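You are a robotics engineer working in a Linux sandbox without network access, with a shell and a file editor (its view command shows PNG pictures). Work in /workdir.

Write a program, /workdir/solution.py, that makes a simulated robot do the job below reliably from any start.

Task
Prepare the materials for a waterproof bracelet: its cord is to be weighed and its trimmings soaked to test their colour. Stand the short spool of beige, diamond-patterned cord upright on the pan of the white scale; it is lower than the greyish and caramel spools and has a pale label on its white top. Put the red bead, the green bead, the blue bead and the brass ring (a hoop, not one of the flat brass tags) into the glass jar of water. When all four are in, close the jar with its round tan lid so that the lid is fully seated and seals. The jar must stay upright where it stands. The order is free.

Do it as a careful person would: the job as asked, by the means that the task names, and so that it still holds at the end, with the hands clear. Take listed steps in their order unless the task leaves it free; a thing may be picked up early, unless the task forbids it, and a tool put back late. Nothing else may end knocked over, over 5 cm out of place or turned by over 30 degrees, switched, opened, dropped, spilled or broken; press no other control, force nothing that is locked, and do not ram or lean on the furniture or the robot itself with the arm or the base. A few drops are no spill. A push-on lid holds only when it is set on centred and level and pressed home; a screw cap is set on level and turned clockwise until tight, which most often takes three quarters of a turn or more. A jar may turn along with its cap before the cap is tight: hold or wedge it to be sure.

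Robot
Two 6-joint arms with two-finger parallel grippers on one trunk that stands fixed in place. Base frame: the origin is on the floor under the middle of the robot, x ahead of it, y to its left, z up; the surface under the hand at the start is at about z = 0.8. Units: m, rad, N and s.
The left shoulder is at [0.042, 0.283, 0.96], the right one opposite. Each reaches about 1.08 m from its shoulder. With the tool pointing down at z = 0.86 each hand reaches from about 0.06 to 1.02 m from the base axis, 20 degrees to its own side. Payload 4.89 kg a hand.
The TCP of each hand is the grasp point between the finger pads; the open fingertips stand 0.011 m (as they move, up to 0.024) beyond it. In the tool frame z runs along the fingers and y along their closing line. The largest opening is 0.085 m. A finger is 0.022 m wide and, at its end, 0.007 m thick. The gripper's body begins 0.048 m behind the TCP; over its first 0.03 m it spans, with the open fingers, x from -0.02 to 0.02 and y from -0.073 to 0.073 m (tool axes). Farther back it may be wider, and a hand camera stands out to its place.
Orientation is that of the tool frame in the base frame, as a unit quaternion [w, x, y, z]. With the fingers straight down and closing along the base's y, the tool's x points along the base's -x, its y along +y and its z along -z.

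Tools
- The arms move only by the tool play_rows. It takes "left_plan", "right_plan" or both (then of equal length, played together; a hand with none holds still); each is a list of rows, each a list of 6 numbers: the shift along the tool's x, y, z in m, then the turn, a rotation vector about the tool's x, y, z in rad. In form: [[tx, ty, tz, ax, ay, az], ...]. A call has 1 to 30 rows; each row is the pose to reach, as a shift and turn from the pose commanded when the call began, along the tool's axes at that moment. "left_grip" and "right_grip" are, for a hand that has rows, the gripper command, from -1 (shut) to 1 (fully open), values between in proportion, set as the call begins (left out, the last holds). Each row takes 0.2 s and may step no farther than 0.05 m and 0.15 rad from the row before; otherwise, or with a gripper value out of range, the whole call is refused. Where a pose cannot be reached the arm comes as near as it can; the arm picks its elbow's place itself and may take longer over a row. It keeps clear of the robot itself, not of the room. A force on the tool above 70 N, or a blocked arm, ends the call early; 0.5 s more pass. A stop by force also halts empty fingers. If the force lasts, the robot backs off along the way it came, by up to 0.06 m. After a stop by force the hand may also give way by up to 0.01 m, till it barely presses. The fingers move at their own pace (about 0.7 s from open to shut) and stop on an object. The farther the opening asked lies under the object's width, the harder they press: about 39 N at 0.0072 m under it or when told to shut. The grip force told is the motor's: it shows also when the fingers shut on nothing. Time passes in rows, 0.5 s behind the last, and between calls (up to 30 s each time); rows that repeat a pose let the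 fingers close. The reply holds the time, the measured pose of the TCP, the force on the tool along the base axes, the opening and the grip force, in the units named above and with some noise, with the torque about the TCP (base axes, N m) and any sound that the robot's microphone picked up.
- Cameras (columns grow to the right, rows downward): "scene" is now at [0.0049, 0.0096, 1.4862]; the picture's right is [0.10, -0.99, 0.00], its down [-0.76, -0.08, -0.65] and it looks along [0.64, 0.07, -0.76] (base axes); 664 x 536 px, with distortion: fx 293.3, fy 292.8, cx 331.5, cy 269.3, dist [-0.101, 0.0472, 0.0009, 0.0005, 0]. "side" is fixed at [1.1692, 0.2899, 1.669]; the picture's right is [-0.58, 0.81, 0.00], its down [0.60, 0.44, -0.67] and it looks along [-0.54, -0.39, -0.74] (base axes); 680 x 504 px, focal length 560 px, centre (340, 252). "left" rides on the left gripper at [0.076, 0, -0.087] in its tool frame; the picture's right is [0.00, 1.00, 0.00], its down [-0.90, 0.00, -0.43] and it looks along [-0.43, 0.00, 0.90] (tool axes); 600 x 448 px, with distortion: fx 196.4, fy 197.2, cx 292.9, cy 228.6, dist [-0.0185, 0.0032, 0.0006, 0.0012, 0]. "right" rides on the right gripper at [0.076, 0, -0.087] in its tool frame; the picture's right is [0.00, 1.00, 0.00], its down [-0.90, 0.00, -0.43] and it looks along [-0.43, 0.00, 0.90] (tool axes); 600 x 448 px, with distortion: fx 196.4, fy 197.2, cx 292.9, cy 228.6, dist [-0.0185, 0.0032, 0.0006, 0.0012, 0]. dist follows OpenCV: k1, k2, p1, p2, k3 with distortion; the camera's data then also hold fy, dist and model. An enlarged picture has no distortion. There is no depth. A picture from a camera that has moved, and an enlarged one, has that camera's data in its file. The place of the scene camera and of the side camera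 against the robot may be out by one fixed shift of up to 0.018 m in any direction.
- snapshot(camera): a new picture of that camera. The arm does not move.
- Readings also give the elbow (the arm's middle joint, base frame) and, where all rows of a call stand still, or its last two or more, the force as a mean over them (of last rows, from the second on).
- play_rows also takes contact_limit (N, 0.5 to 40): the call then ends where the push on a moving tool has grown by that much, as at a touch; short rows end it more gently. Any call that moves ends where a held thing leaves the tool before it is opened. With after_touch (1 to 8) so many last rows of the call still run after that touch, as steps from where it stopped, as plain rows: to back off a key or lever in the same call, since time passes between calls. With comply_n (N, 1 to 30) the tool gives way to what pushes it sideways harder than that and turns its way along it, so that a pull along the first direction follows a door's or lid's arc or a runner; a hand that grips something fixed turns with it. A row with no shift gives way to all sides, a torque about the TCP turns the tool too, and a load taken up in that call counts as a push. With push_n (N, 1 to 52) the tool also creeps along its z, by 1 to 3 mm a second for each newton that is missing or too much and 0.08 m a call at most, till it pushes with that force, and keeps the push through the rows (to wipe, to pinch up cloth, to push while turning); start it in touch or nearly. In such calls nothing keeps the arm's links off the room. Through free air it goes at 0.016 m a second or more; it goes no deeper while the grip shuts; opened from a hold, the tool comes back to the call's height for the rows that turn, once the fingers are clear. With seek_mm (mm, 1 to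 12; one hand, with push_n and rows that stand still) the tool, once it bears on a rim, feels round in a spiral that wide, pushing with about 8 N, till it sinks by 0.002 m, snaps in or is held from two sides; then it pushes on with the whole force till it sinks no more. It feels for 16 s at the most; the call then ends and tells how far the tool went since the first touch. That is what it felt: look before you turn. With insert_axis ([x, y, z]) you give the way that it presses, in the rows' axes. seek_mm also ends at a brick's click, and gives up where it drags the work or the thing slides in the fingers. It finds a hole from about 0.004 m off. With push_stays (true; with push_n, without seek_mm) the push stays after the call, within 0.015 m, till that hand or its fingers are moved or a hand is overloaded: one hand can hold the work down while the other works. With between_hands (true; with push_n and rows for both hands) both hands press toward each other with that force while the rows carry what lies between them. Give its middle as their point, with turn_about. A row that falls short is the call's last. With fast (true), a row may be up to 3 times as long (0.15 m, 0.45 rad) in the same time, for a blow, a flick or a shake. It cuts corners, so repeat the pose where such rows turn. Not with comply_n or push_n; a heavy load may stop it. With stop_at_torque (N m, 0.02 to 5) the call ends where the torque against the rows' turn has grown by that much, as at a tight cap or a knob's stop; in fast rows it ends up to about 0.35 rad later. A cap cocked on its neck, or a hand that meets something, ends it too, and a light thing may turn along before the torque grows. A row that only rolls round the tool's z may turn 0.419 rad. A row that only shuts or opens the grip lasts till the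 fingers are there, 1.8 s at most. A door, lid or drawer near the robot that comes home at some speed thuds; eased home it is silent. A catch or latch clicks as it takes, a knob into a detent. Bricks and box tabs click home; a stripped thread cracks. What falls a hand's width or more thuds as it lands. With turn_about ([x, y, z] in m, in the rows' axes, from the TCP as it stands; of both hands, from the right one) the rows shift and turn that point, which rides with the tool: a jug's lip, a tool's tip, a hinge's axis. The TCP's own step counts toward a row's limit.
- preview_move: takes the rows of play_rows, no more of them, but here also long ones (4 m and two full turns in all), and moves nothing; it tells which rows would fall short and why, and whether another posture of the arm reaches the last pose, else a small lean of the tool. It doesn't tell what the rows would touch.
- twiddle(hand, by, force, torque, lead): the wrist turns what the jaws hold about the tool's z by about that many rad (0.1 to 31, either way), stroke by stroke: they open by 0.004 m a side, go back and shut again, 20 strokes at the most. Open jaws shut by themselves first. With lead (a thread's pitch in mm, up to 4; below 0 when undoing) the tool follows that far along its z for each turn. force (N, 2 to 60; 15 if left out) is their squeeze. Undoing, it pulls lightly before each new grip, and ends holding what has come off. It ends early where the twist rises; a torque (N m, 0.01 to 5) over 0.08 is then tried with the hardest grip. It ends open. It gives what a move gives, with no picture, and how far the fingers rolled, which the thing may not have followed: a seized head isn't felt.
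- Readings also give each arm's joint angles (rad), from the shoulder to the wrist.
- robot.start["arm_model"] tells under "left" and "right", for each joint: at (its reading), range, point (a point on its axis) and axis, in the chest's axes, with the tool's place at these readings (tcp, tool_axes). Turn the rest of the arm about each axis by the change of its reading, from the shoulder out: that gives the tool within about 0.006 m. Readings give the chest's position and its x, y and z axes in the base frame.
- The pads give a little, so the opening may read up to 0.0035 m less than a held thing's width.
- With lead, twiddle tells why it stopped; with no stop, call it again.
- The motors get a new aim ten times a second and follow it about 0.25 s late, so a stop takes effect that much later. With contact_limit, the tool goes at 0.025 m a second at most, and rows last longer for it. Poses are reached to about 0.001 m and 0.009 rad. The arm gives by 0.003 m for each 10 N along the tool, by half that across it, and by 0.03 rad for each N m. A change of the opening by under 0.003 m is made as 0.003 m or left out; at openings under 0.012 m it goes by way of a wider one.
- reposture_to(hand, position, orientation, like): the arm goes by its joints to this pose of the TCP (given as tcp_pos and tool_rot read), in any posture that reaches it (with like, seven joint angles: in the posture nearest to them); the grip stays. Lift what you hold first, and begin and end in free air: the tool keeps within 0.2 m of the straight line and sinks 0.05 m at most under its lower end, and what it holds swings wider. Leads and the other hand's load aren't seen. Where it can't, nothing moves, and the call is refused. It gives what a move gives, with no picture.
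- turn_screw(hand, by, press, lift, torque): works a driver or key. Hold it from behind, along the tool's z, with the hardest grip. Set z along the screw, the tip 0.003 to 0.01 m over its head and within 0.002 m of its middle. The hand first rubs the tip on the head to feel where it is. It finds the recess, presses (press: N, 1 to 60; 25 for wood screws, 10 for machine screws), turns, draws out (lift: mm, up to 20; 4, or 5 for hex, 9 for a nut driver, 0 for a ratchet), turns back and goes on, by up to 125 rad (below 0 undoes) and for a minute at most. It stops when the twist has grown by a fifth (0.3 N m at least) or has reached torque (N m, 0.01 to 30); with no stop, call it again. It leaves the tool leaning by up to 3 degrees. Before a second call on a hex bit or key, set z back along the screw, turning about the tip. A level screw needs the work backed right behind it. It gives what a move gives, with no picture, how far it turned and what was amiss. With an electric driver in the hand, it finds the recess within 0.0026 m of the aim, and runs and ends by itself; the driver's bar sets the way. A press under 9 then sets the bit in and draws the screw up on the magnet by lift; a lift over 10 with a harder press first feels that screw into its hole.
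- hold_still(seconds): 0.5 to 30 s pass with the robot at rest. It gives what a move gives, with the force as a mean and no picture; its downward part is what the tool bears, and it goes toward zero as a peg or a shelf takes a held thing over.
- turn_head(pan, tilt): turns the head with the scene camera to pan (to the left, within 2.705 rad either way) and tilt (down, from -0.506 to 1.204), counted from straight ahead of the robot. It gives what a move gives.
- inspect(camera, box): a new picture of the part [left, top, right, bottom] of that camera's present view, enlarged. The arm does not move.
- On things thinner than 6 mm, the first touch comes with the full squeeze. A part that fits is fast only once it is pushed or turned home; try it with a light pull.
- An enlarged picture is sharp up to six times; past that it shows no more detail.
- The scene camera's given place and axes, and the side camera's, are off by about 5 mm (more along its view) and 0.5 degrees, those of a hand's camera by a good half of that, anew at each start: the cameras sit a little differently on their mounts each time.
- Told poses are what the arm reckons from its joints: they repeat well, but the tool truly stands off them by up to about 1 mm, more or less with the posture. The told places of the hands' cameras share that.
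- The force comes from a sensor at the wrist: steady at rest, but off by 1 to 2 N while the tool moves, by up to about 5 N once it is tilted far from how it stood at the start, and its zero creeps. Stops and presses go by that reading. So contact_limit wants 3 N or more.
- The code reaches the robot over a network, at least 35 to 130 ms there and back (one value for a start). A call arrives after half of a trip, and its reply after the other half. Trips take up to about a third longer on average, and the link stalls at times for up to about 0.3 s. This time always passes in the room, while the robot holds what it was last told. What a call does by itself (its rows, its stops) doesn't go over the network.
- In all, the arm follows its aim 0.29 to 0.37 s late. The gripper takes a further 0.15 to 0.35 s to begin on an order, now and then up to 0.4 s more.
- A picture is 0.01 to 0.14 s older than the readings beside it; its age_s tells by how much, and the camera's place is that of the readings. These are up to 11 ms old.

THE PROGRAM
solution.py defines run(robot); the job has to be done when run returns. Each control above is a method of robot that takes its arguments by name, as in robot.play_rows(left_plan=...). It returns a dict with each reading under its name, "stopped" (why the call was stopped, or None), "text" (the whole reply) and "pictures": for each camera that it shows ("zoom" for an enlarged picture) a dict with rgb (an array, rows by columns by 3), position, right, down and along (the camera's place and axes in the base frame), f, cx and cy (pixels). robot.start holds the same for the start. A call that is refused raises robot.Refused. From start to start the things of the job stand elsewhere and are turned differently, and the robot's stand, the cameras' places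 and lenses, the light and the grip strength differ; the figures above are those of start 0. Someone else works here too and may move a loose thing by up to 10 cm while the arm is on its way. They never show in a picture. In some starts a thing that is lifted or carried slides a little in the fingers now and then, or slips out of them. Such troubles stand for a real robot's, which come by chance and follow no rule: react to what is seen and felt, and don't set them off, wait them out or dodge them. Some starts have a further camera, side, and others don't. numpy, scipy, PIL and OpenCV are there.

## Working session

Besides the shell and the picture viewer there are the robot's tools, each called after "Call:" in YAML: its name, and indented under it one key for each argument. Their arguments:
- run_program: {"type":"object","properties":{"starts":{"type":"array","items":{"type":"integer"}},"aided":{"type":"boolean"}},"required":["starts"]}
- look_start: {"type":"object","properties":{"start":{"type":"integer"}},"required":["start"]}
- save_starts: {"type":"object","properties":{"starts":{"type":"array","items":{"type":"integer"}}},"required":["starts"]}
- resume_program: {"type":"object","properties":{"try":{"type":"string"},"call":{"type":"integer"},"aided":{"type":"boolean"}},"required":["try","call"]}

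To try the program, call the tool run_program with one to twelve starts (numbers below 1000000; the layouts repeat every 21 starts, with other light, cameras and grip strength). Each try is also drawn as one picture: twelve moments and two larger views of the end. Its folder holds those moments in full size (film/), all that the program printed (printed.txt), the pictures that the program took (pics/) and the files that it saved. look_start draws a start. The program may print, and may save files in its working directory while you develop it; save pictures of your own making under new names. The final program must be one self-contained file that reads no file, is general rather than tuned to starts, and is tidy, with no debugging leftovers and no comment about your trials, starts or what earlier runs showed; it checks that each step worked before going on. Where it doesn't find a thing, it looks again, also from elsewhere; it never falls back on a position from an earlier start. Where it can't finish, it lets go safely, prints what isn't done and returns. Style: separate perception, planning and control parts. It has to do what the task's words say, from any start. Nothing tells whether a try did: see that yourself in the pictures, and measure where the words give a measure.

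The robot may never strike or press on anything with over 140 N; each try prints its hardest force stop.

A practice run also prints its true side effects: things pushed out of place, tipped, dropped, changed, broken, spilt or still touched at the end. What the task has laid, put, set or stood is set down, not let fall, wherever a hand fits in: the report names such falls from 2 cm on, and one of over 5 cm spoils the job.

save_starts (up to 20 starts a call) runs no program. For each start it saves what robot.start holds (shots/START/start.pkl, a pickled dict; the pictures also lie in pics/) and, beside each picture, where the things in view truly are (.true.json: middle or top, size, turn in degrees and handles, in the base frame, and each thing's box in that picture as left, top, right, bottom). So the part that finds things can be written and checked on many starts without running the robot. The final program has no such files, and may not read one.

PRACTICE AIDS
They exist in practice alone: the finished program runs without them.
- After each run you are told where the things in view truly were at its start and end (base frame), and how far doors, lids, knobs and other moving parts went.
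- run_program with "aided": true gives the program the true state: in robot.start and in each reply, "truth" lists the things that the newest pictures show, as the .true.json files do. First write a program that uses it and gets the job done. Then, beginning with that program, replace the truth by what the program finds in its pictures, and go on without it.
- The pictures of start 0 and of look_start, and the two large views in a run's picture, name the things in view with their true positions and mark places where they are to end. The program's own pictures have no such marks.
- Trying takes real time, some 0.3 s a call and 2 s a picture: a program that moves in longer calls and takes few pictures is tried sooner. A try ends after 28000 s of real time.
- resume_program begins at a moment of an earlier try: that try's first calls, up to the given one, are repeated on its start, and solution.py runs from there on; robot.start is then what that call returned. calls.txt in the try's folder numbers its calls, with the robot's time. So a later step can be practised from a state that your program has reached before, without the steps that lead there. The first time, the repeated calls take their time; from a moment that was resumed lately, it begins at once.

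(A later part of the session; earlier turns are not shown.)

```bash
cd /workdir/dev/src; cat 30_planning* 32_plans* 50_scout*
```

```text
# ------------------------------------------------------------------------------------------------
# Planning
#
# Obstacles are upright cylinders [x, y, radius, top].
# ------------------------------------------------------------------------------------------------

TRAVEL_HEIGHT = TABLE + 0.19


def hand_spheres(opening):
    """Spheres [x, y, z, radius] in the tool frame that cover the gripper and its camera."""
    half, tip = opening / 2, finger_reach(opening)
    spheres = [(0.0, 0.0, z, 0.040) for z in np.linspace(-0.115, -0.21, 5)]
    spheres += [(0.082, 0.0, -0.099, 0.022), (0.055, 0.0, -0.113, 0.012),
                (-0.040, 0.0, -0.094, 0.021), (-0.040, 0.0, -0.110, 0.021)]
    for side in (1, -1):
        spheres += [(x, side * (half + 0.006), z, 0.008)
                    for z in np.linspace(tip - 0.006, tip - 0.04, 4) for x in (-0.005, 0.005)]
        spheres += [(0.0, side * y, z, 0.016)
                    for y, z in np.linspace((half + 0.019, tip - 0.053), (0.056, -0.075), 4)]
        spheres.append((0.0, side * 0.02, -0.072, 0.025))
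    return np.array(spheres)


class Arm:
    """Closed-form kinematics of one arm in its elbow-up posture."""

    def __init__(self, hand, start):
        model = start["arm_model"][hand]
        chest = np.array(start["chest position"])
        points, axes = np.array(model["point"]) + chest, np.array(model["axis"])
        to_tcp = np.array(model["tcp"]) + chest - points[5]
        self.side, self.base = SIDE[hand], points[0]
        self.upper = np.linalg.norm(np.cross(points[3] - points[1], axes[1]))
        self.fore = np.linalg.norm(np.cross(points[4] - points[3], axes[1]))
        self.offset = abs((points[5] - points[0]) @ axes[1])
        self.link, self.tool = abs(to_tcp @ axes[5]), abs(to_tcp @ axes[6])
        self.roll_limit = np.abs(model["range"][6]).min() - 0.12

    def posture(self, poses):
        """The places of the arm's joints, its last joint angle and the reach it has to spare."""
        axes = tool_axes(poses)
        across, fingers = axes[..., 0], axes[..., 2]
        wrist = poses[..., :3] - self.tool * fingers
        radius = np.maximum(distance(wrist, self.base), self.offset)
        swing = bearing(wrist - self.base) + self.side * np.arcsin(self.offset / radius)
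        outward = np.stack([np.cos(swing), np.sin(swing), np.zeros_like(swing)], -1)
        pitch = np.arctan2((fingers * outward).sum(-1), -fingers[..., 2])[..., None]
        link = outward * np.cos(pitch) + UP * np.sin(pitch)
        fore_end = wrist - self.link * link
        out, up = ((fore_end - self.base) * outward).sum(-1), fore_end[..., 2] - self.base[2]
        span = np.hypot(out, up)
        rise = np.arctan2(up, out) + np.arccos(np.clip(
            (span ** 2 + self.upper ** 2 - self.fore ** 2) / (2 * span * self.upper), -1, 1))
        elbow = self.base + self.upper * (outward * np.cos(rise)[..., None] + UP * np.sin(rise)[..., None])
        twist = -np.arctan2((np.cross(across, link) * fingers).sum(-1), -(link * across).sum(-1))
        return dict(axes=axes, wrist=wrist, fore_end=fore_end, elbow=elbow, swing=swing, twist=twist,
                    outside=self.side * np.cross(UP, outward), out=out, spare=self.upper + self.fore - span)

    def reaches(self, poses, spare=0.006):
        posture = self.posture(np.asarray(poses, float))
        return (posture["spare"] > spare) & (posture["out"] > 0.12) & (abs(posture["twist"]) < self.roll_limit)

    def unwound(self, pose):
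        """The same pose with its roll counted as the wrist has to turn for it."""
        pose = np.array(pose, float)
        posture = self.posture(pose)
        pose[3] += 2 * np.pi * np.round((posture["swing"] + posture["twist"] - pose[3]) / (2 * np.pi))
        return pose

    def spheres(self, poses, opening):
        """The centres and the radii of spheres that cover the hand and the forearm at each pose."""
        posture, hand = self.posture(poses), hand_spheres(opening)
        centres = [poses[..., None, :3] + hand[:, :3] @ np.swapaxes(posture["axes"], -1, -2)]
        radii = [hand[:, 3]]
        wrist, fore_end, outside = posture["wrist"], posture["fore_end"], posture["outside"]
        for a, b, radius in ((wrist, fore_end, 0.050), (fore_end, fore_end + 0.14 * outside, 0.058),
                             (fore_end + 0.127 * outside, posture["elbow"], 0.058)):
            share = np.linspace(0, 1, 5)[:, None]
            centres.append(a[..., None, :] * (1 - share) + b[..., None, :] * share)
            radii.append(np.full(5, radius))
        return np.concatenate(centres, -2), np.concatenate(radii)

    def clearance(self, poses, opening, obstacles):
        """The least distance between the arm and the obstacles at each pose; below 0 if out of reach."""
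        centres, radii = self.spheres(poses, opening)
        gaps = np.ones(centres.shape[:-1])
        for x, y, radius, top in obstacles:
            beside = np.maximum(distance(centres, (x, y)) - radius, 0)
            gaps = np.minimum(gaps, np.hypot(beside, np.maximum(centres[..., 2] - top, 0)) - radii)
        return np.where(self.reaches(poses), gaps.min(-1), -1.0)

    def within_reach(self, pose):
        """The pose, drawn in toward the shoulder as far as the arm needs."""
        inward = np.r_[heading(bearing(self.base - pose[:3])), 0.0]
        for pull in np.arange(0.0, 0.4, 0.01):
            if self.posture(shifted(pose, pull * inward))["spare"] > 0.012:
                break
        return shifted(pose, pull * inward)


CAMERA_MOUNT = np.array([0.076, 0.0, -0.087])
ROLLS = np.radians(np.arange(-180, 180, 10))


def viewpoints(arm, target, tilt, aside, height=TRAVEL_HEIGHT):
    """Reachable poses from which the hand camera sees a target, `aside` rad off the tool's axis."""
    ray = np.array([-np.sin(aside), 0.0, np.cos(aside)])
    camera_height = place_of(CAMERA_MOUNT, np.r_[0.0, 0.0, height, 0.0, -tilt, 0.0])[2]
    sighted = CAMERA_MOUNT + ray * (camera_height - target[2]) / np.cos(tilt - aside)
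    poses = np.array([arm.unwound(pose_with(sighted, target, roll, tilt)) for roll in ROLLS])
    return poses[arm.reaches(poses)]


def plan_look(arm, now, foot, slanted=False):
    """The pose that looks down on a thing as steeply as the arm can, or a little aslant."""
    views = ((0.0, 0.0), (0.35, 0.3), (0.7, 0.35), (0.7, 0.0), (0.9, 0.0))
    for tilt, aside in views[2:] + views[:2] if slanted else views:
        poses = viewpoints(arm, foot + (FLANGE_HEIGHT if slanted else 0.03) * UP, tilt, aside,
                           TRAVEL_HEIGHT + foot[2] - TABLE)
        if len(poses):
            return poses[np.argmin(abs(poses[:, 3] - now[3]))]
    return None


def plan_calibration(arm, target):
    """Poses that show the hand camera one target from several sides and distances."""
    chosen = []
    for share, aside, rise in ((0.0, 0.3, 0.0), (0.33, 0.0, 0.07), (0.67, 0.3, 0.07), (1.0, 0.0, 0.0)):
        poses = viewpoints(arm, target, 0.0, aside, TRAVEL_HEIGHT + rise)
        if len(poses):
            middle = arm.posture(poses)["swing"].mean()
            chosen.append(poses[np.argmin(abs(poses[:, 3] - middle - (share - 0.5) * 1.5 * np.pi))])
    return chosen



def plan_transit(arm, now, goal):
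    """Up to the travel height, across, and down to a goal."""
    return [arm.within_reach(at_height(pose, max(pose[2], TRAVEL_HEIGHT))) for pose in (now, goal)] + [goal]


def plan_pick(arm, now, place, opening, obstacles, litter):
    """The pose at which the open fingers stand on the table on both sides of a small thing."""
    for tilts in ((0.0,), (0.2, -0.2), (0.4, -0.4)):
        corners = [([-np.sign(tilt) * PAD_HALF_WIDTH, 0.0, finger_reach(opening)], [np.sign(tilt) * 0.004, 0.0, 0.0])
                   for tilt in tilts]
        poses = np.concatenate([placed(pose_with(*corner, 0.0, tilt), at_height(place, TABLE), ROLLS)
                                for corner, tilt in zip(corners, tilts)])
        room = arm.clearance(poses, opening, obstacles)
        score = (np.minimum(room, 0.015) + np.minimum(arm.clearance(poses, opening, litter), 0.01)
                 - 0.0005 * abs(poses[:, 3] - now[3]))
        if room.max() > 0.003:
            return arm.unwound(poses[np.argmax(np.where(room > 0.003, score, -1))])
    raise Trouble("there is no room for the fingers")


def plan_release(arm, now, jar, opening, obstacles):
    """The pose that holds a small thing as deep in the jar's mouth as the fingers fit."""
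    wall = [(*(jar[:2] + (JAR_RADIUS - 0.0015) * heading(angle)), 0.003, JAR_RIM) for angle in ROLLS]
    for depth, tilt in itertools.product((0.04, 0.035, 0.025, 0.015), (0.0, 0.2, -0.2, 0.4, -0.4, 0.6, -0.6)):
        grip = pose_with([0.0, 0.0, finger_reach(opening) - depth / np.cos(tilt)], np.zeros(3), 0.0, tilt)
        poses = placed(grip, at_height(jar, JAR_RIM), ROLLS)
        poses = poses[(arm.clearance(poses, opening, wall + obstacles) > 0.003) & arm.reaches(shifted(poses, 0.05 * UP))]
        if len(poses):
            return arm.unwound(poses[np.argmin(abs(poses[:, 3] - now[3]))])
    raise Trouble("the jar is out of reach")


# The spool is wider than the jaws open: it is pinched with one finger in its bore and the other
# outside its upper flange.  The inner finger holds only on the wall between two notches.

PINCH_OPENING, PINCH_WIDTH, PINCH_DEPTH, PINCH_BANK = 0.052, 0.0418, 0.0035, 0.12

Carry = collections.namedtuple("Carry", "hand grip route angles")


def pinch_grip(tilt, finger):
    """The pose about the spool's foot for a hand that heads along x with this finger (1 or -1) in the bore."""
    corner = np.array([-PAD_HALF_WIDTH, finger * (PINCH_OPENING + PAD_THICKNESS) / 2, finger_reach(PINCH_OPENING)])
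    axes = turns([-PINCH_BANK * finger, 0.0, 0.0]) @ tool_axes([0.0, 0.0, 0.0, np.pi, tilt, 0.0])
    return pose_from_axes((HUB_HEIGHT - PINCH_DEPTH) * UP - axes @ corner, axes)


def plan_routes(start, goal, obstacles, count=12):
    """Ways with one bend for the spool's foot, as low as the things under it allow; the best first."""
    across = np.r_[heading(bearing(goal - start) + np.pi / 2), 0.0]
    bends = np.array([start + along * (goal - start) + aside * across
                      for along in (0.2, 0.35, 0.5, 0.7) for aside in np.arange(-0.2, 0.201, 0.01)])[:, None]
    share = np.linspace(0, 1, 21)[:, None]
    routes = np.concatenate([start + share * (bends - start), bends + share[1:] * (goal - bends)], 1)
    heights, crowding = np.full(routes.shape[:2], TABLE + 0.03), 0.0
    for x, y, radius, top in obstacles:
        gaps = distance(routes, (x, y)) - radius - SPOOL_RADIUS
        margin = min(0.009, max(0.002, gaps[0, 0] - 0.001))
        heights = np.where(gaps < margin, np.maximum(heights, top + 0.012), heights)
        crowding = crowding + (top > PAN_TOP + 0.02) * np.clip(0.025 - gaps.min(1), 0, 0.025)
    routes[..., 2] = ndimage.maximum_filter1d(heights, 3, axis=1)
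    cost = (distance(routes[:, 1:], routes[:, :-1]) * (routes[:, 1:, 2] - TABLE)).sum(1) + routes[..., 2].max(1)
    return routes[np.argsort(cost + 0.3 * crowding)[:count]]


def plan_pinches(arm, spool, notch, obstacles):
    """The grips and headings with which an arm can pinch the spool, the surest first."""
    pinches = []
    for tilt, finger, off in itertools.product((0.7, 0.78), (1, -1), (0.0, 0.1, -0.1, 0.2, -0.2)):
        grip = pinch_grip(tilt, finger)
        angles = notch + np.radians(np.arange(30, 360, 60)) + off - finger * np.pi / 2
        poses = placed(grip, spool, angles)
        room = arm.clearance(poses, PINCH_OPENING, obstacles)
        pinches += [(abs(off) - 10 * min(gap, 0.015), grip, angle)
                    for angle, gap, free in zip(angles, room, arm.reaches(shifted(poses, 0.04 * UP)))
                    if gap > 0.004 and free]
    return [pinch[1:] for pinch in sorted(pinches, key=lambda pinch: pinch[0])]


def plan_carry(arms, spool, notch, goals, obstacles):
    """How to pinch the spool and bring it to the first of the goals that an arm can bring it to."""
    pinches = [(hand, *pinch) for hand in sorted(HANDS, key=lambda hand: distance(spool, arms[hand].base))
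               for pinch in plan_pinches(arms[hand], spool, notch, obstacles)]
    swings = np.array(sorted(np.radians(np.arange(-120, 121, 10)), key=abs))
    for goal in goals:
        ends = [swings[arms[hand].reaches(placed(grip, goal + 0.04 * UP, angle + swings))] for hand, grip, angle in pinches]
        for route in plan_routes(spool, goal, obstacles):
            for (hand, grip, angle), turning in zip(pinches, ends):
                ways = angle + turning[:, None] * np.linspace(0, 1, len(route))
                for way in ways[arms[hand].reaches(placed(grip, route, ways)).all(1)][:3]:
                    if arms[hand].clearance(placed(grip, route, way), PINCH_OPENING, obstacles).min() > 0.004:
                        return Carry(hand, grip, route, way)
    raise Trouble("no arm can bring the spool to the pan")


# The lid too is wider than the jaws open: the open fingers of each hand form a V, and the two
# hands cradle the lid between them.

CRADLE_OPENING, CRADLE_HEIGHT, CRADLE_GAP = 0.05, 0.0185, 0.012
LID_CARRY_HEIGHT = JAR_RIM + 0.03


class Cradle(collections.namedtuple("Cradle", "tilt splay")):
    """Both hands' hold on the lid: how far they tilt, and how far each is swung toward the robot."""

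    def poses(self, lid, angle, gap=0.0):
        """Each hand's pose for the lid's foot at a place, with a gap between the fingers and the lid."""
        corner = np.array([PAD_HALF_WIDTH, 0.0, finger_reach(CRADLE_OPENING)])
        away = np.sqrt(LID_RADIUS ** 2 - CRADLE_OPENING ** 2 / 4) + gap
        grip = pose_with(corner, [-away, 0.0, CRADLE_HEIGHT], np.pi, self.tilt)
        return {hand: placed(grip, lid, angle - SIDE[hand] * (np.pi / 2 - self.splay)) for hand in HANDS}

    def room(self, arms, lid, angles, gap, obstacles):
        """The least distance of the two arms from the obstacles and from each other."""
        poses = self.poses(lid, angles, gap)
        (left, left_radii), (right, right_radii) = (arms[hand].spheres(poses[hand], CRADLE_OPENING) for hand in HANDS)
        apart = np.linalg.norm(left[:, :, None] - right[:, None], axis=-1) - left_radii[:, None] - right_radii
        return np.min([apart.min((1, 2))] + [arms[hand].clearance(poses[hand], CRADLE_OPENING, obstacles)
                                             for hand in HANDS], axis=0)


def plan_cradle(arms, lid, goal, jar, obstacles):
    """The cradle, the lid's route to a goal at its carrying height, and the angles along that route."""
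    angles = np.radians(np.arange(-130, 131, 5))
    route = np.linspace(at_height(lid, LID_CARRY_HEIGHT), at_height(goal, LID_CARRY_HEIGHT), 13)

    def room(cradle, foot):
        beside = obstacles + ([(*jar[:2], JAR_RADIUS, JAR_RIM)] if foot[2] == TABLE else [])
        return np.minimum(*(cradle.room(arms, foot, angles, gap, beside) for gap in (0.0, CRADLE_GAP)))
    cradles = [Cradle(tilt, splay) for splay in (0.0, 0.1, 0.2) for tilt in (0.61, 0.7, 0.78, 0.55)]
    rooms = [(room(cradle, lid), room(cradle, goal)) for cradle in cradles]
    for least in (0.01, 0.004):
        for cradle, (at_lid, at_goal) in zip(cradles, rooms):
            pairs = itertools.product(angles[at_lid > least], angles[at_goal > least])
            for first, last in sorted(pairs, key=lambda pair: 3 * abs(pair[0] - pair[1]) + abs(sum(pair)))[:20]:
                way = np.linspace(first, last, len(route))
                if cradle.room(arms, route, way, 0.0, obstacles).min() > least:
                    return cradle, route, way
    raise Trouble("the two hands cannot carry the lid")


# ------------------------------------------------------------------------------------------------
# The job
# ------------------------------------------------------------------------------------------------

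SEARCH_SPOTS = [np.array([x, y, TABLE]) for x in (0.45, 0.65, 0.85) for y in (-0.4, -0.2, 0.0, 0.2, 0.4)]
WIDE, CLOSE = 0.12, 0.03  # how far beyond a thing's own size a look reaches


class Scout:
    """Carries the hand cameras to where they see things, and remembers what they saw."""

    def __init__(self, body):
        self.body, self.eyes = body, Eyes(body.robot, dict(body.aim))
        self.seen, self.rough_spools, self.spools = {}, [], []

    def nearest_hand(self, place):
        return min(HANDS, key=lambda hand: distance(place, self.body.arms[hand].base))

    def obstacles(self, *without):
        """The things that stand in the way, as last seen."""
        cylinders = self.spools + (scale_obstacles(self.seen[SCALE]) if SCALE in self.seen else [])
        for name, height in ((JAR, JAR_RIM - TABLE), (LID, LID_TOP - TABLE), (SPOOL, HUB_HEIGHT)):
            if name in self.seen and name not in without:
                x, y, z = self.seen[name].foot
                cylinders.append((x, y, RADIUS[name], z + height))
        return cylinders

    def view(self, hand, foot, half, height=0.02):
        return self.eyes.from_hand(hand, self.body.pose(hand), foot + height * UP, half)

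    def look(self, foot, slanted=False):
        """Brings a hand camera over a place; returns the hand, or None if the place is out of reach."""
        hand = self.nearest_hand(foot)
        pose = plan_look(self.body.arms[hand], self.body.pose(hand), foot, slanted)
        if pose is None:
            return None
        self.body.travel({hand: pose})
        return hand

    def spot(self, name, hand, foot, margin):
        """Takes a picture from where a hand is; returns it and the thing's sighting nearest to a place."""
        half = RADIUS[name] + margin
        view = self.view(hand, foot, half, {SPOOL: FLANGE_HEIGHT, JAR: WATER_LEVEL - TABLE}.get(name, 0.005))
        sightings = sight(name, view, foot, half)
        if name in BEADS:
            sightings = [bead for bead in sightings
                         if all(distance(bead.foot, (x, y)) > radius for x, y, radius, _ in self.obstacles(LID))]
        return view, min(sightings, key=lambda sighting: distance(sighting.foot, foot), default=None)

    def overview(self):
        self.body.travel({})
        return self.eyes.overview()

    def candidates(self, name, overview):
        """What could be a thing in an overview, as far as it is within reach."""
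        return [sighting for sighting in sight(name, overview, *WORK_AREA)
                if min(distance(sighting.foot, arm.base) for arm in self.body.arms.values()) < (0.93 if name in BEADS else 1.06)]

    def survey(self):
        """Notes roughly where everything is."""
        overview = self.overview()
        for name in RADIUS:
            self.seen.update((name, sighting) for sighting in self.candidates(name, overview)[:1])
        self.rough_spools = tall_spools(overview, *WORK_AREA)
        self.spools = spool_obstacles(self.rough_spools, [])

    def guesses(self, name):
        """Where to look for a thing: where it was last seen, where the head sees it, then all over."""
        if name in self.seen:
            yield self.seen[name].foot
        yield from (sighting.foot for sighting in self.candidates(name, self.overview())[:3])
        yield from SEARCH_SPOTS

    def find(self, name):
        """Looks for a thing until a close look shows it; returns that view."""
        for foot in self.guesses(name):
            for margin in (WIDE, CLOSE):
                hand = self.look(foot, slanted=name == SPOOL)
                view, sighting = self.spot(name, hand, foot, margin) if hand else (None, None)
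                if sighting is None:
                    break
                foot = sighting.foot
            else:
                self.seen[name] = sighting
                return view
        self.seen.pop(name, None)
        raise Trouble(f"the {name} is nowhere to be seen")

    def confirm(self, name, hand):
        """Makes sure from where a hand is that a thing has stayed in its place; returns that place."""
        foot = self.seen[name].foot
        sighting = self.spot(name, hand, foot, CLOSE)[1]
        if sighting is None or distance(sighting.foot, foot) > 0.005:
            raise Trouble(f"the {name} is no longer where it was")
        return sighting.foot

    def calibrate(self, hand):
        """Finds how a hand's camera sits on its mount by looking at the lid from several sides."""
        self.eyes.mounts[hand] = np.zeros(3), np.zeros(3)
        foot, sightings = self.seen[LID].foot, []
        for pose in plan_calibration(self.body.arms[hand], at_height(foot, LID_TOP)):
            self.body.travel({hand: pose})
            view = self.view(hand, foot, 0.075)
            for lid in find_lids(view, foot, 0.075)[:1]:
                near_side = ((lid.edge - lid.middle) * (view.position - lid.edge))[:, :2].sum(1) < -0.0002
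                sightings.append((self.body.pose(hand), view.position, lid.edge[near_side]))
        if len(sightings) >= 2:
            shift, turn, misfit = fit_mount(sightings)
            if misfit < 0.0008:
                self.eyes.mounts[hand] = shift, turn
                return
        raise Trouble(f"the {hand} camera's looks at the lid do not agree")

    def map_spools(self):
        """Measures from high above where the spools round the beige one stand."""
        foot = self.seen[SPOOL].foot
        hand = self.look(foot + 0.1 * UP)
        near = tall_spools(self.view(hand, foot, 0.3, FLANGE_HEIGHT), foot, 0.3) if hand else []
        self.spools = [spool for spool in spool_obstacles(self.rough_spools, near) if distance(spool[:2], foot) > 0.07]

    def sees_in_jar(self, name):
        view = self.find(JAR)
        return shows_in_jar(name, view, self.seen[JAR].foot)
```

```bash
cd /workdir/runs; ls | tail -8; cat 017_start54/printed.txt; grep -n -v picture 017_start54/log.txt | grep -n -i -E "!!|left the tool|heard" | cut -c1-330
```

```text
016_start17
016_start18
016_start19
016_start20
017_start42
017_start47
017_start54
017_start61
spool on the scale: stopped in row 6 (left hand): the held thing left the tool; the commanded pose is now the measured one
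brass ring in the jar: stopped in row 12 (left hand): the held thing left the tool; the commanded pose is now the measured one
brass ring in the jar: stopped in row 17 (left hand): the held thing left the tool; the commanded pose is now the measured one
jar closed: stopped in row 2 (left hand): the held thing left the tool; the commanded pose is now the measured one
jar closed: stopped in row 19 (left hand): the held thing left the tool; the commanded pose is now the measured one
jar closed: the lid is not between the hands
jar closed: the lid is not between the hands
jar closed: the lid is not between the hands
Not done: jar closed
53:79:      #60 t=124.6 play  l8:[0.941,0.2727,0.9242,-2.1533,0.541,0.5713] F[1.2,1.4,-3.8] w0.0304 stopped in row 6 (left hand): the held thing left the tool; the commanded pose is now the measured one
56:82:!! weigh_spool: stopped in row 6 (left hand): the held thing left the tool; the commanded pose is now the measured one
105:139:      #103 t=212.8 play  l21:[0.6382,0.1119,0.9902,-0.006,-0.0,-0.008] F[-0.9,0.0,0.0] w0.0216 heard: thud | stopped in row 12 (left hand): the held thing left the tool; the commanded pose is now the measured one
110:146:!! soak: stopped in row 12 (left hand): the held thing left the tool; the commanded pose is now the measured one
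126:165:      #120 t=243.5 play  l20:[0.8643,0.14,0.9917,1.3966,0.0043,0.001] F[-0.9,-1.0,0.5] w0.0203 heard: thud | stopped in row 17 (left hand): the held thing left the tool; the commanded pose is now the measured one
131:172:!! soak: stopped in row 17 (left hand): the held thing left the tool; the commanded pose is now the measured one
280:360:      #256 t=487.0 play contact_limit=5.00 l9:[0.901,0.2006,0.9354,1.4878,-0.0438,-0.6036] F[0.6,0.9,1.6] w0.05 r9:[0.8911,0.0749,0.9336,-1.6523,0.0447,0.6018] F[-0.2,-3.1,-3.6] w0.0481 heard: snap | stopped in row 9 (right hand): the force on the tool changed by as much as was asked; the commanded pose now lies on the r
281:361:      #257 t=488.6 play  l6:[0.9013,0.2116,0.9362,1.4848,-0.0462,-0.6048] F[0.4,-1.0,2.7] w0.0497 r6:[0.8899,0.0648,0.9345,-1.6523,0.0448,0.6045] F[-0.1,0.6,-3.2] w0.0497 stopped in row 5 (right hand): the held thing left the tool; the commanded pose is now the measured one
299:381:      #271 t=517.7 play  l2:[0.8953,0.1378,0.9505,2.0988,0.0,-0.0] F[0.3,-1.0,2.7] w0.0468 stopped in row 2 (left hand): the held thing left the tool; the commanded pose is now the measured one
300:382:!! lid_is_home: stopped in row 2 (left hand): the held thing left the tool; the commanded pose is now the measured one
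324:409:      #291 t=552.6 play  l2:[0.9014,0.2003,0.9354,1.4862,-0.0517,-0.6104] F[1.4,7.3,2.6] w0.0524 r2:[0.891,0.077,0.9348,-1.6582,0.0507,0.6001] F[-0.3,-7.5,-3.3] w0.0508 heard: pop
369:459:      #330 t=636.5 play  l21:[0.8435,0.1478,0.9741,1.4893,-0.046,-0.6004] F[-0.6,-0.8,2.9] w0.0583 r21:[0.833,0.0234,0.9721,-1.6582,0.0464,0.6016] F[0.7,0.1,-3.2] w0.0475 stopped in row 19 (left hand): the held thing left the tool; the commanded pose is now the measured one
374:464:!! carry_lid: stopped in row 19 (left hand): the held thing left the tool; the commanded pose is now the measured one
375:465:!! close_jar: stopped in row 19 (left hand): the held thing left the tool; the commanded pose is now the measured one
410:510:!! cradle_lid: the lid is not between the hands
415:515:!! carry_lid: the lid is not between the hands
416:516:!! close_jar: the lid is not between the hands
447:552:!! cradle_lid: the lid is not between the hands
452:557:!! carry_lid: the lid is not between the hands
453:558:!! close_jar: the lid is not between the hands
485:595:!! cradle_lid: the lid is not between the hands
490:600:!! carry_lid: the lid is not between the hands
491:601:!! close_jar: the lid is not between the hands
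```

```bash
cd /workdir/runs; sed -n '66,100p' 017_start54/log.txt | cut -c1-220; echo ....; sed -n '126,175p' 017_start54/log.txt | cut -c1-200; ls 017_start54
```

```text
   plan_carry([0.971, 0.2595, 0.8], -0.3061) -> (left, [-0.0068, 0.032, 0.1023, -3.0922, 0.7815, -0.0946], <(41, 3)>, <(41,)>)
      #49 t=103.6 play  l21:[0.9353,0.3049,0.9903,0.1745,0.4336,-0.0734] F[2.0,0.4,0.9] w0.0851 
      #50 t=108.6 play  l21:[0.941,0.2759,0.9904,-1.9448,0.5275,0.5231] F[0.7,1.5,-2.5] w0.0851 
      #51 t=110.3 play  l4:[0.9411,0.2729,0.9899,-2.1484,0.5386,0.5743] F[1.3,1.5,-3.3] w0.0851 
      #52 t=112.7 play left_grip=0.22 l5:[0.9411,0.2729,0.9899,-2.1455,0.5369,0.5771] F[1.4,1.3,-3.3] w0.0524 
      #53 t=114.3 play  l4:[0.9029,0.2321,0.979,-2.1495,0.5313,0.5745] F[1.5,0.7,-3.0] w0.0524 
      #54 picture left
   spot(beige spool, left, [0.971, 0.2595, 0.8], 0.0300) -> (View, ([0.9703, 0.2605, 0.8], -0.3458))
      #55 t=116.2 play  l4:[0.9412,0.2724,0.9222,-2.1543,0.5392,0.5697] F[0.9,0.3,-1.9] w0.0524 
      #56 t=117.4 play  l2:[0.9411,0.2729,0.9148,-2.1493,0.5371,0.5827] F[0.8,2.1,-2.5] w0.0524 
      #57 t=118.4 play  l1:[0.9411,0.2729,0.9139,-2.1533,0.541,0.5713] F[1.0,1.7,-1.9] w0.0524 
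      #58 t=120.7 play contact_limit=3.00 l7:[0.9411,0.2731,0.9022,-2.1533,0.541,0.5713] F[0.8,1.8,-2.4] w0.0524 
      #59 t=122.9 play left_grip=-0.30 l5:[0.9411,0.273,0.9027,-2.1533,0.541,0.5713] F[1.2,1.9,-1.1] w0.0419 
      #60 t=124.6 play  l8:[0.941,0.2727,0.9242,-2.1533,0.541,0.5713] F[1.2,1.4,-3.8] w0.0304 stopped in row 6 (left hand): the held thing left the tool; the commanded pose is now the measured one
      #61 t=126.8 play left_grip=0.22 l5:[0.9409,0.2728,0.9245,-2.1533,0.541,0.5713] F[1.5,1.3,-3.8] w0.0524 
      #62 t=128.7 play  l5:[0.9412,0.2729,0.9544,-2.1533,0.54,0.573] F[1.0,1.1,-3.7] w0.0524 
!! weigh_spool: stopped in row 6 (left hand): the held thing left the tool; the commanded pose is now the measured one
>> weigh_spool()
      #63 t=131.3 play  l9:[0.9295,0.1878,0.9901,-2.0962,0.3549,0.6026] F[-0.1,1.5,-2.8] w0.0524 
      #64 picture left
   spot(beige spool, left, [0.971, 0.2595, 0.8], 0.1200) -> (View, ([0.9731, 0.2618, 0.8], -0.2857))
      #65 picture left
   spot(beige spool, left, [0.9731, 0.2618, 0.8], 0.0300) -> (View, ([0.9732, 0.2619, 0.8], -0.3040))
   plan_carry([0.9732, 0.2619, 0.8], -0.3040) -> (left, [-0.0068, 0.032, 0.1023, -3.0922, 0.7815, -0.0946], <(41, 3)>, <(41,)>)
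      #66 t=135.2 play  l12:[0.9504,0.2865,0.9901,-2.5529,0.7172,0.3225] F[1.6,1.4,-1.9] w0.0524 
      #67 t=137.0 play left_grip=0.22 l5:[0.9503,0.2863,0.9899,-2.5529,0.7172,0.3225] F[1.9,1.1,-2.3] w0.0524 
      #68 t=138.6 play  l4:[0.8996,0.2622,0.9794,-2.544,0.7143,0.3295] F[2.5,2.4,-1.8] w0.0524 
      #69 picture left
   spot(beige spool, left, [0.9732, 0.2619, 0.8], 0.0300) -> (View, ([0.9733, 0.2619, 0.8], -0.2999))
      #70 t=140.7 play  l5:[0.9509,0.2853,0.9214,-2.5502,0.7208,0.3247] F[1.6,1.1,-1.4] w0.0524 
      #71 t=141.9 play  l2:[0.9509,0.2852,0.9144,-2.5467,0.7145,0.3156] F[2.1,1.3,-1.4] w0.0524 
      #72 t=142.9 play  l1:[0.9506,0.2863,0.9142,-2.5502,0.7208,0.3247] F[2.1,1.1,-1.9] w0.0524 
      #73 t=145.2 play contact_limit=3.00 l7:[0.9508,0.2859,0.9028,-2.5502,0.7208,0.3247] F[2.5,1.6,-1.5] w0.0524 
      #74 t=146.2 play  l1:[0.9507,0.286,0.9016,-2.5502,0.7208,0.3247] F[2.4,1.7,-1.3] w0.0524 
      #75 t=147.2 play  l1:[0.9517,0.2862,0.9026,-2.5508,0.7149,0.3227] F[1.2,1.3,-1.8] w0.0524 
....
   spot(brass ring, left, [0.5103, 0.0943, 0.8], 0.0300) -> (View, ([0.5104, 0.094, 0.8], 0.0000))
   plan_pick([0.5912, 0.0963, 0.9876, 0.004, -0.0, 0.004], [0.5104, 0.094, 0.8], 0.0424) -> [0.5104, 0.094, 0.8223, 0.0, 0.0, 0.0]
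      #94 t=195.9 play left_grip=-0.00 l5:[0.5912,0.0965,0.9877,0.004,0.002,0.002] F[-0.5,-0.7,0.2] w0.0428 
      #95 t=198.9 play  l11:[0.5102,0.0943,0.8826,0.004,-0.006,0.002] F[-0.3,-0.1,0.7] w0.0428 
      #96 picture left
   spot(brass ring, left, [0.5104, 0.094, 0.8], 0.0300) -> (View, ([0.5097, 0.0929, 0.8], 0.0000))
      #97 t=200.9 play  l5:[0.5097,0.0919,0.8476,0.004,0.002,0.002] F[-0.3,-1.0,-0.1] w0.0428 
      #98 t=201.9 play  l1:[0.5095,0.0931,0.8476,-0.006,0.002,0.002] F[-0.4,-0.3,0.4] w0.0428 
      #99 t=203.9 play contact_limit=3.00 l6:[0.5094,0.093,0.828,-0.006,0.002,0.002] F[-0.2,-1.1,0.9] w0.0428 
      #100 t=205.7 play contact_limit=3.00 l6:[0.5094,0.093,0.8215,-0.006,0.0,0.002] F[-0.7,-0.4,1.4] w0.0428 stopped in row 6 (left hand): the force on the tool changed by as much as was asked; the c
      #101 t=206.8 play  l1:[0.5102,0.0931,0.8227,-0.006,0.002,0.002] F[0.1,-0.5,0.3] w0.0428 
      #102 t=209.2 play left_grip=-0.52 l5:[0.51,0.0932,0.8233,-0.006,0.002,-0.004] F[-0.5,-0.3,0.3] w0.0295 
   plan_release([0.51, 0.0932, 0.8233, -0.006, 0.002, -0.004], [0.8959, 0.1372, 0.8], 0.0354) -> [0.8959, 0.1372, 0.9022, 0.0, 0.0, 0.0]
      #103 t=212.8 play  l21:[0.6382,0.1119,0.9902,-0.006,-0.0,-0.008] F[-0.9,0.0,0.0] w0.0216 heard: thud | stopped in row 12 (left hand): the held thing left the tool; the commanded pose is now the 
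      #104 t=215.0 play left_grip=-0.17 l5:[0.6381,0.1119,0.9903,-0.008,-0.0,-0.006] F[-1.2,0.1,0.0] w0.0356 
      #105 t=218.9 play  l15:[0.9088,0.2124,0.9892,1.3966,0.0008,-0.0072] F[-0.6,-0.2,0.3] w0.0356 
      #106 picture left
   spot(jar, left, [0.8959, 0.1372, 0.8], 0.1200) -> (View, ([0.8959, 0.1376, 0.8], 0.0000))
      #107 picture left
   spot(jar, left, [0.8959, 0.1376, 0.8], 0.0300) -> (View, ([0.896, 0.1376, 0.8], 0.0000))
!! soak: stopped in row 12 (left hand): the held thing left the tool; the commanded pose is now the measured one
>> soak(brass ring)
      #108 t=222.8 play  l14:[0.5241,0.1686,0.9902,1.3966,-0.0013,0.0015] F[0.2,-0.4,0.3] w0.0356 
      #109 picture left
   spot(brass ring, left, [0.5104, 0.094, 0.8], 0.1200) -> (View, ([0.6097, 0.0523, 0.8], 0.0000))
      #110 t=225.3 play  l7:[0.6226,0.1269,0.9901,1.3966,-0.0013,0.0015] F[-1.2,-0.2,0.7] w0.0356 
      #111 picture left
   spot(brass ring, left, [0.6097, 0.0523, 0.8], 0.0300) -> (View, ([0.6102, 0.0524, 0.8], 0.0000))
   plan_pick([0.6226, 0.1269, 0.9901, 1.3966, -0.0013, 0.0015], [0.6102, 0.0524, 0.8], 0.0424) -> [0.6102, 0.0524, 0.8223, 1.3963, 0.0, 0.0]
      #112 t=227.5 play left_grip=-0.00 l5:[0.6226,0.127,0.9902,1.3966,-0.0013,0.0015] F[-0.9,-0.4,0.5] w0.0425 
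      #113 t=230.3 play  l10:[0.6106,0.0525,0.8824,1.3966,-0.0013,0.0015] F[-0.6,-1.1,1.0] w0.0425 
      #114 picture left
   spot(brass ring, left, [0.6102, 0.0524, 0.8], 0.0300) -> (View, ([0.6111, 0.0513, 0.8], 0.0000))
      #115 t=232.3 play  l5:[0.6114,0.0517,0.8471,1.3966,-0.0013,0.0015] F[-1.2,-0.3,1.0] w0.0425 
      #116 t=234.3 play contact_limit=3.00 l6:[0.611,0.0516,0.8279,1.3966,-0.0013,0.0015] F[-0.6,-0.6,0.2] w0.0425 
      #117 t=236.1 play contact_limit=3.00 l6:[0.6115,0.0515,0.8216,1.3966,-0.0013,0.0015] F[-0.3,0.2,1.2] w0.0428 stopped in row 6 (left hand): the force on the tool changed by as much as was asked; 
      #118 t=237.2 play  l1:[0.6112,0.0515,0.8226,1.3966,-0.0013,0.0015] F[-0.7,-0.2,0.9] w0.0425 
      #119 t=239.4 play left_grip=-0.52 l5:[0.6115,0.0514,0.823,1.3966,0.0031,0.0026] F[-0.8,-1.2,2.2] w0.0301 
   plan_release([0.6115, 0.0514, 0.823, 1.3966, 0.0031, 0.0026], [0.896, 0.1376, 0.8], 0.0354) -> [0.896, 0.1376, 0.9022, 1.3963, 0.0, 0.0]
      #120 t=243.5 play  l20:[0.8643,0.14,0.9917,1.3966,0.0043,0.001] F[-0.9,-1.0,0.5] w0.0203 heard: thud | stopped in row 17 (left hand): the held thing left the tool; the commanded pose is now the 
      #121 t=245.9 play left_grip=-0.17 l5:[0.8644,0.1401,0.9915,1.3966,0.0043,0.001] F[-0.8,-1.1,0.6] w0.0356 
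      #122 t=248.3 play  l7:[0.9087,0.2127,0.9903,1.3966,-0.0028,0.0002] F[-0.7,-0.5,0.4] w0.0356 
      #123 picture left
   spot(jar, left, [0.896, 0.1376, 0.8], 0.1200) -> (View, ([0.896, 0.1375, 0.8], 0.0000))
      #124 picture left
   spot(jar, left, [0.896, 0.1375, 0.8], 0.0300) -> (View, ([0.8961, 0.1374, 0.8], 0.0000))
!! soak: stopped in row 17 (left hand): the held thing left the tool; the commanded pose is now the measured one
>> soak(brass ring)
      #125 t=251.9 play  l12:[0.6238,0.1276,0.989,1.3966,-0.0028,0.0002] F[-0.7,-0.4,0.3] w0.0356 
      #126 picture left
calls.txt
film
film.png
log.txt
pics
printed.txt
solution.py
```

```bash
cd /workdir/runs; sed -n '440,515p' 017_start54/log.txt | cut -c1-250
```

```text
      #313 t=607.0 play  l1:[0.6573,0.031,1.0168,1.4804,-0.0559,-0.6011] F[-0.1,-0.1,3.3] w0.05 r1:[0.6391,-0.1967,1.0204,-1.6509,0.0517,0.6088] F[0.5,0.4,-3.4] w0.0504 
      #314 t=608.8 play  l5:[0.6572,-0.0063,0.9394,1.4803,-0.0549,-0.6088] F[0.3,0.0,4.1] w0.05 r5:[0.6425,-0.1602,0.9399,-1.6598,0.0529,0.6071] F[0.8,-0.2,-2.8] w0.05 
      #315 t=610.3 play  l3:[0.6568,-0.0068,0.8899,1.4878,-0.0454,-0.6076] F[-0.2,-0.3,3.5] w0.05 r3:[0.6437,-0.1599,0.889,-1.6598,0.0529,0.6071] F[1.0,-0.4,-3.0] w0.05 
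      #316 picture right
   spot(lid, right, [0.6499, -0.0833, 0.8], 0.0300) -> (View, ([0.6497, -0.0827, 0.8], 0.0000))
      #317 t=612.2 play  l5:[0.6569,-0.0067,0.859,1.4803,-0.0591,-0.6072] F[-0.2,-0.8,3.4] w0.05 r5:[0.6432,-0.1599,0.86,-1.6598,0.0529,0.6071] F[0.6,-0.1,-2.6] w0.05 
      #318 t=613.2 play  l1:[0.656,-0.0069,0.8599,1.4848,-0.0478,-0.6088] F[-0.6,-0.6,3.1] w0.05 r1:[0.6431,-0.1599,0.8599,-1.6598,0.0529,0.6071] F[0.8,-0.3,-2.5] w0.05 
      #319 t=615.9 play contact_limit=4.00 l9:[0.6558,-0.0068,0.8297,1.4848,-0.0478,-0.6088] F[0.1,-1.2,2.9] w0.05 r9:[0.6432,-0.1597,0.8296,-1.6598,0.0529,0.6071] F[0.4,-0.2,-2.0] w0.05 
      #320 t=617.1 play  l2:[0.6563,-0.015,0.8295,1.4803,-0.0563,-0.6074] F[-0.1,-0.4,2.8] w0.05 r2:[0.6444,-0.1513,0.8295,-1.6494,0.057,0.609] F[0.4,-0.6,-2.5] w0.05 
      #321 t=618.1 play  l1:[0.6564,-0.015,0.8295,1.4803,-0.0563,-0.6074] F[-0.1,-0.1,2.7] w0.05 r1:[0.6433,-0.1523,0.8296,-1.6613,0.0548,0.6061] F[0.1,-0.6,-3.0] w0.0504 
      #322 t=619.2 hold seconds=0.50 l0:[0.6563,-0.015,0.8295,1.4803,-0.0563,-0.6074] F[-0.3,-0.2,3.1] w0.05 r0:[0.6433,-0.1522,0.8296,-1.6598,0.0543,0.6057] F[0.1,-0.5,-3.2] w0.0504 
      #323 t=621.0 play  l5:[0.6555,-0.0212,0.8296,1.4818,-0.0558,-0.607] F[-0.4,0.5,3.0] w0.0504 r5:[0.6439,-0.1452,0.829,-1.6613,0.0548,0.6061] F[0.9,-2.4,-3.7] w0.0504 
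      #324 t=622.2 play  l2:[0.6556,-0.0214,0.8296,1.4818,-0.0558,-0.607] F[-0.6,2.2,3.2] w0.0508 r2:[0.6439,-0.1451,0.8293,-1.6627,0.0565,0.6042] F[1.0,-3.9,-3.7] w0.0508 
      #325 t=623.5 play  l2:[0.6554,-0.0217,0.8296,1.4834,-0.0538,-0.6054] F[-0.3,5.3,3.0] w0.0508 r2:[0.644,-0.1449,0.8294,-1.6612,0.0546,0.6025] F[0.4,-6.8,-3.5] w0.0508 
      #326 t=624.7 play  l2:[0.6563,-0.0218,0.8299,1.4834,-0.0537,-0.6027] F[0.1,7.8,2.9] w0.0511 r2:[0.645,-0.1448,0.8297,-1.6612,0.0546,0.6025] F[-0.1,-9.2,-4.0] w0.0511 
      #327 t=625.9 play  l2:[0.6564,-0.0218,0.8299,1.4834,-0.055,-0.6012] F[0.3,10.8,3.3] w0.0511 r2:[0.6453,-0.1445,0.829,-1.6641,0.0568,0.601] F[0.0,-11.8,-3.9] w0.0511 
   cradle_lid((0.6100, 0.0000), [0.6499, -0.0833, 0.8], -0.0873) -> (-0.0070, {left:[-0.3, -0.2, 3.1], right:[0.1, -0.5, -3.2]})
      #328 t=627.7 play  l5:[0.6564,-0.0219,0.8387,1.4834,-0.055,-0.6012] F[1.2,10.2,2.2] w0.0517 r5:[0.6453,-0.1445,0.8392,-1.6612,0.0544,0.5998] F[-0.9,-11.8,-3.0] w0.0517 
      #329 t=631.5 play  l11:[0.6562,-0.0217,0.9735,1.4879,-0.0507,-0.5984] F[0.7,15.1,2.8] w0.0511 r11:[0.6451,-0.1457,0.9733,-1.6641,0.0539,0.6011] F[-0.7,-15.2,-3.2] w0.0488 
      #330 t=636.5 play  l21:[0.8435,0.1478,0.9741,1.4893,-0.046,-0.6004] F[-0.6,-0.8,2.9] w0.0583 r21:[0.833,0.0234,0.9721,-1.6582,0.0464,0.6016] F[0.7,0.1,-3.2] w0.0475 stopped in row 19 (left hand): the held thing left the tool; the commanded pose
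      #331 t=638.5 play  l6:[0.8443,0.1629,0.9741,1.4893,-0.046,-0.6004] F[-0.3,-0.7,3.5] w0.05 r6:[0.8318,0.0081,0.9717,-1.6582,0.0464,0.6016] F[0.5,0.2,-3.1] w0.0504 
      #332 t=639.7 play  l2:[0.8452,0.163,0.9896,1.4908,-0.0441,-0.5988] F[-0.4,0.0,1.7] w0.05 r2:[0.832,0.0082,0.9898,-1.6582,0.0464,0.6016] F[1.0,-0.8,-3.0] w0.0504 
      #333 t=644.7 play  l21:[0.4802,0.5807,1.1697,-0.004,-0.0,-0.002] F[-0.7,-1.6,0.5] w0.05 r21:[0.4779,-0.5787,1.1697,-0.006,-0.002,0.006] F[0.1,0.2,-0.2] w0.0504 
      #334 t=645.7 play  l1:[0.4802,0.5807,1.1696,-0.004,-0.0,-0.002] F[-0.6,-1.5,0.3] w0.05 r1:[0.4781,-0.5786,1.1697,-0.006,-0.002,0.004] F[0.3,0.1,-0.3] w0.0504 
!! carry_lid: stopped in row 19 (left hand): the held thing left the tool; the commanded pose is now the measured one
!! close_jar: stopped in row 19 (left hand): the held thing left the tool; the commanded pose is now the measured one
>> close_jar()
      #335 t=650.4 play  r19:[0.7251,-0.083,0.9886,0.004,0.0,-0.002] F[0.2,-0.9,0.5] w0.0504 
      #336 picture right
   spot(lid, right, [0.6499, -0.0833, 0.8], 0.1200) -> (View, None)
      #337 t=655.1 play  r19:[0.4788,-0.5803,1.1708,0.004,0.002,0.0] F[-0.6,0.6,0.0] w0.0504 
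      #338 picture scene
      #339 picture scene
      #340 picture scene
      #341 picture scene
      #342 t=661.0 play  l21:[0.8532,0.0729,0.9894,0.5239,-0.0053,-0.0035] F[-0.5,-0.5,-0.4] w0.05 
      #343 picture left
   spot(lid, left, [0.7865, 0.0337, 0.8], 0.1200) -> (View, ([0.799, 0.0345, 0.8], 0.0000))
      #344 t=663.2 play  l6:[0.8577,0.0836,0.9903,0.6979,0.0024,0.0051] F[-1.2,-2.0,-1.0] w0.05 
      #345 picture left
   spot(lid, left, [0.799, 0.0345, 0.8], 0.0300) -> (View, ([0.7997, 0.0346, 0.8], 0.0000))
      #346 t=666.1 play  l10:[0.9084,0.2136,0.9895,1.4023,0.0013,-0.0015] F[-0.3,-1.2,0.8] w0.05 
      #347 picture left
   spot(jar, left, [0.896, 0.1387, 0.8], 0.1200) -> (View, ([0.896, 0.1387, 0.8], 0.0000))
      #348 picture left
   spot(jar, left, [0.896, 0.1387, 0.8], 0.0300) -> (View, ([0.896, 0.1385, 0.8], 0.0000))
>> carry_lid([0.896, 0.1385, 0.9055])
   plan_cradle([0.7997, 0.0346, 0.8], [0.896, 0.1385, 0.9055], [0.896, 0.1385, 0.8]) -> ((0.6100, 0.1000), <(13, 3)>, <(13,)>)
>> cradle_lid((0.6100, 0.1000), [0.7997, 0.0346, 0.8], 0.2618)
      #349 t=671.4 play  l19:[0.4818,0.581,1.1701,-0.006,-0.002,0.0] F[-1.1,-1.5,-0.5] w0.05 
      #350 t=673.2 play left_grip=0.18 right_grip=0.18 l5:[0.4818,0.581,1.1702,-0.006,0.0,0.0] F[-0.9,-1.7,-0.4] w0.05 r5:[0.4789,-0.5801,1.1708,0.004,0.002,0.0] F[-0.1,0.6,-0.5] w0.0504 
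      #351 t=678.3 play  l21:[0.7461,0.1648,1.0274,1.8371,0.2066,-0.538] F[0.7,0.2,2.2] w0.05 r21:[0.8034,-0.1051,1.0263,-1.3433,-0.0894,0.5682] F[0.3,0.1,-2.8] w0.0504 
      #352 t=679.7 play  l3:[0.7597,0.1429,1.0195,1.9301,0.2147,-0.5713] F[0.6,0.3,2.6] w0.05 r3:[0.8206,-0.0801,1.0188,-1.415,-0.0943,0.5993] F[0.5,0.3,-2.9] w0.0504 
      #353 t=681.5 play  l5:[0.7724,0.1064,0.9397,1.9377,0.2209,-0.5684] F[0.7,0.5,2.4] w0.05 r5:[0.8122,-0.0412,0.9392,-1.4045,-0.1023,0.6054] F[0.8,0.5,-2.4] w0.0504 
      #354 t=682.9 play  l3:[0.7735,0.1064,0.8898,1.9301,0.2164,-0.5724] F[1.9,-0.6,2.5] w0.05 r3:[0.8117,-0.0419,0.8902,-1.4136,-0.0962,0.6] F[0.9,0.3,-1.9] w0.0504 
      #355 picture left
   spot(lid, left, [0.7997, 0.0346, 0.8], 0.0300) -> (View, ([0.7998, 0.036, 0.8], 0.0000))
      #356 t=684.9 play  l5:[0.7718,0.1061,0.8595,1.9284,0.2153,-0.5696] F[0.9,0.0,2.5] w0.05 r5:[0.813,-0.0416,0.8593,-1.4136,-0.096,0.5974] F[0.9,0.7,-2.8] w0.0504 
      #357 t=685.9 play  l1:[0.7727,0.1062,0.8593,1.9389,0.2126,-0.5694] F[0.4,-0.6,3.0] w0.05 r1:[0.8121,-0.0409,0.8592,-1.4059,-0.102,0.6059] F[0.7,0.8,-2.6] w0.0504 
      #358 t=688.5 play contact_limit=4.00 l9:[0.7723,0.1068,0.829,1.9389,0.2126,-0.5694] F[0.6,-0.3,2.7] w0.05 r9:[0.8117,-0.0409,0.8289,-1.4059,-0.102,0.6059] F[0.7,0.3,-2.7] w0.0504 
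      #359 t=689.8 play  l2:[0.7759,0.0987,0.8293,1.9301,0.2159,-0.5697] F[0.5,-0.2,2.1] w0.05 r2:[0.8106,-0.0334,0.8297,-1.4059,-0.102,0.6059] F[0.7,0.0,-3.1] w0.0504 
      #360 t=690.8 play  l1:[0.7749,0.0986,0.8292,1.9301,0.2159,-0.5697] F[1.4,0.2,2.2] w0.05 r1:[0.8104,-0.0332,0.83,-1.4107,-0.0898,0.5991] F[0.5,0.4,-3.0] w0.0504 
      #361 t=691.9 hold seconds=0.50 l0:[0.7749,0.0986,0.8292,1.9301,0.2159,-0.5697] F[1.1,0.0,2.4] w0.05 r0:[0.8104,-0.0333,0.8298,-1.4107,-0.0898,0.5991] F[0.3,0.4,-3.0] w0.0504 
      #362 t=693.7 play  l5:[0.7768,0.0926,0.8294,1.9301,0.2159,-0.5697] F[1.5,0.5,2.5] w0.05 r5:[0.8093,-0.0267,0.8296,-1.4107,-0.0898,0.5991] F[0.7,0.2,-2.8] w0.0504 
      #363 t=694.9 play  l2:[0.7779,0.0917,0.8292,1.9301,0.2159,-0.5697] F[1.4,-0.2,2.5] w0.05 r2:[0.8089,-0.0256,0.8298,-1.4107,-0.0898,0.5991] F[0.5,0.0,-2.7] w0.0504 
      #364 t=696.2 play  l2:[0.7778,0.0906,0.8292,1.9301,0.2159,-0.5697] F[1.3,0.2,2.6] w0.05 r2:[0.8092,-0.0246,0.8298,-1.4107,-0.0898,0.5991] F[0.5,0.1,-2.9] w0.0504 
      #365 t=697.4 play  l2:[0.778,0.0897,0.8293,1.9301,0.2159,-0.5697] F[0.8,0.5,2.3] w0.05 r2:[0.8089,-0.0237,0.8299,-1.4107,-0.0898,0.5991] F[0.4,0.1,-2.9] w0.0504 
      #366 t=698.6 play  l2:[0.779,0.0887,0.8291,1.9301,0.2159,-0.5697] F[1.3,-0.1,2.3] w0.05 r2:[0.8091,-0.0227,0.8297,-1.4107,-0.0898,0.5991] F[0.6,0.7,-2.7] w0.0504 
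      #367 t=699.8 play  l2:[0.7791,0.0879,0.8294,1.9301,0.2171,-0.5681] F[1.7,0.8,2.5] w0.0504 r2:[0.809,-0.0218,0.8299,-1.4107,-0.0898,0.5991] F[0.8,-0.6,-2.5] w0.0508 
      #368 t=701.1 play  l2:[0.7791,0.0874,0.8299,1.9301,0.2171,-0.5681] F[1.3,1.8,2.7] w0.0504 r2:[0.809,-0.0214,0.8298,-1.4107,-0.0898,0.5991] F[1.0,-2.1,-0.9] w0.0508 
!! cradle_lid: the lid is not between the hands
      #369 t=703.1 play  l6:[0.7745,0.1012,0.8299,1.9301,0.2164,-0.5724] F[1.8,-0.3,2.5] w0.05 r6:[0.8111,-0.0352,0.8294,-1.4107,-0.0898,0.5991] F[0.8,1.1,-3.0] w0.0504 
      #370 t=705.3 play  l7:[0.7746,0.1013,0.9893,1.9377,0.2181,-0.5689] F[1.4,0.0,2.1] w0.05 r7:[0.8112,-0.0353,0.9905,-1.4061,-0.0983,0.5972] F[0.8,0.0,-2.7] w0.0504 
      #371 t=710.3 play  l21:[0.4948,0.5552,1.1617,0.096,0.0135,-0.0314] F[-0.7,-1.3,0.4] w0.05 r21:[0.4965,-0.5535,1.1588,-0.068,-0.0068,0.0363] F[0.1,0.5,0.1] w0.0504 
      #372 t=711.8 play  l3:[0.4803,0.5797,1.1703,-0.0,-0.006,0.0] F[-1.0,-1.8,-0.8] w0.05 r3:[0.4796,-0.5808,1.1676,0.002,-0.0,0.006] F[-0.2,-0.1,-0.4] w0.0504 
!! carry_lid: the lid is not between the hands
```

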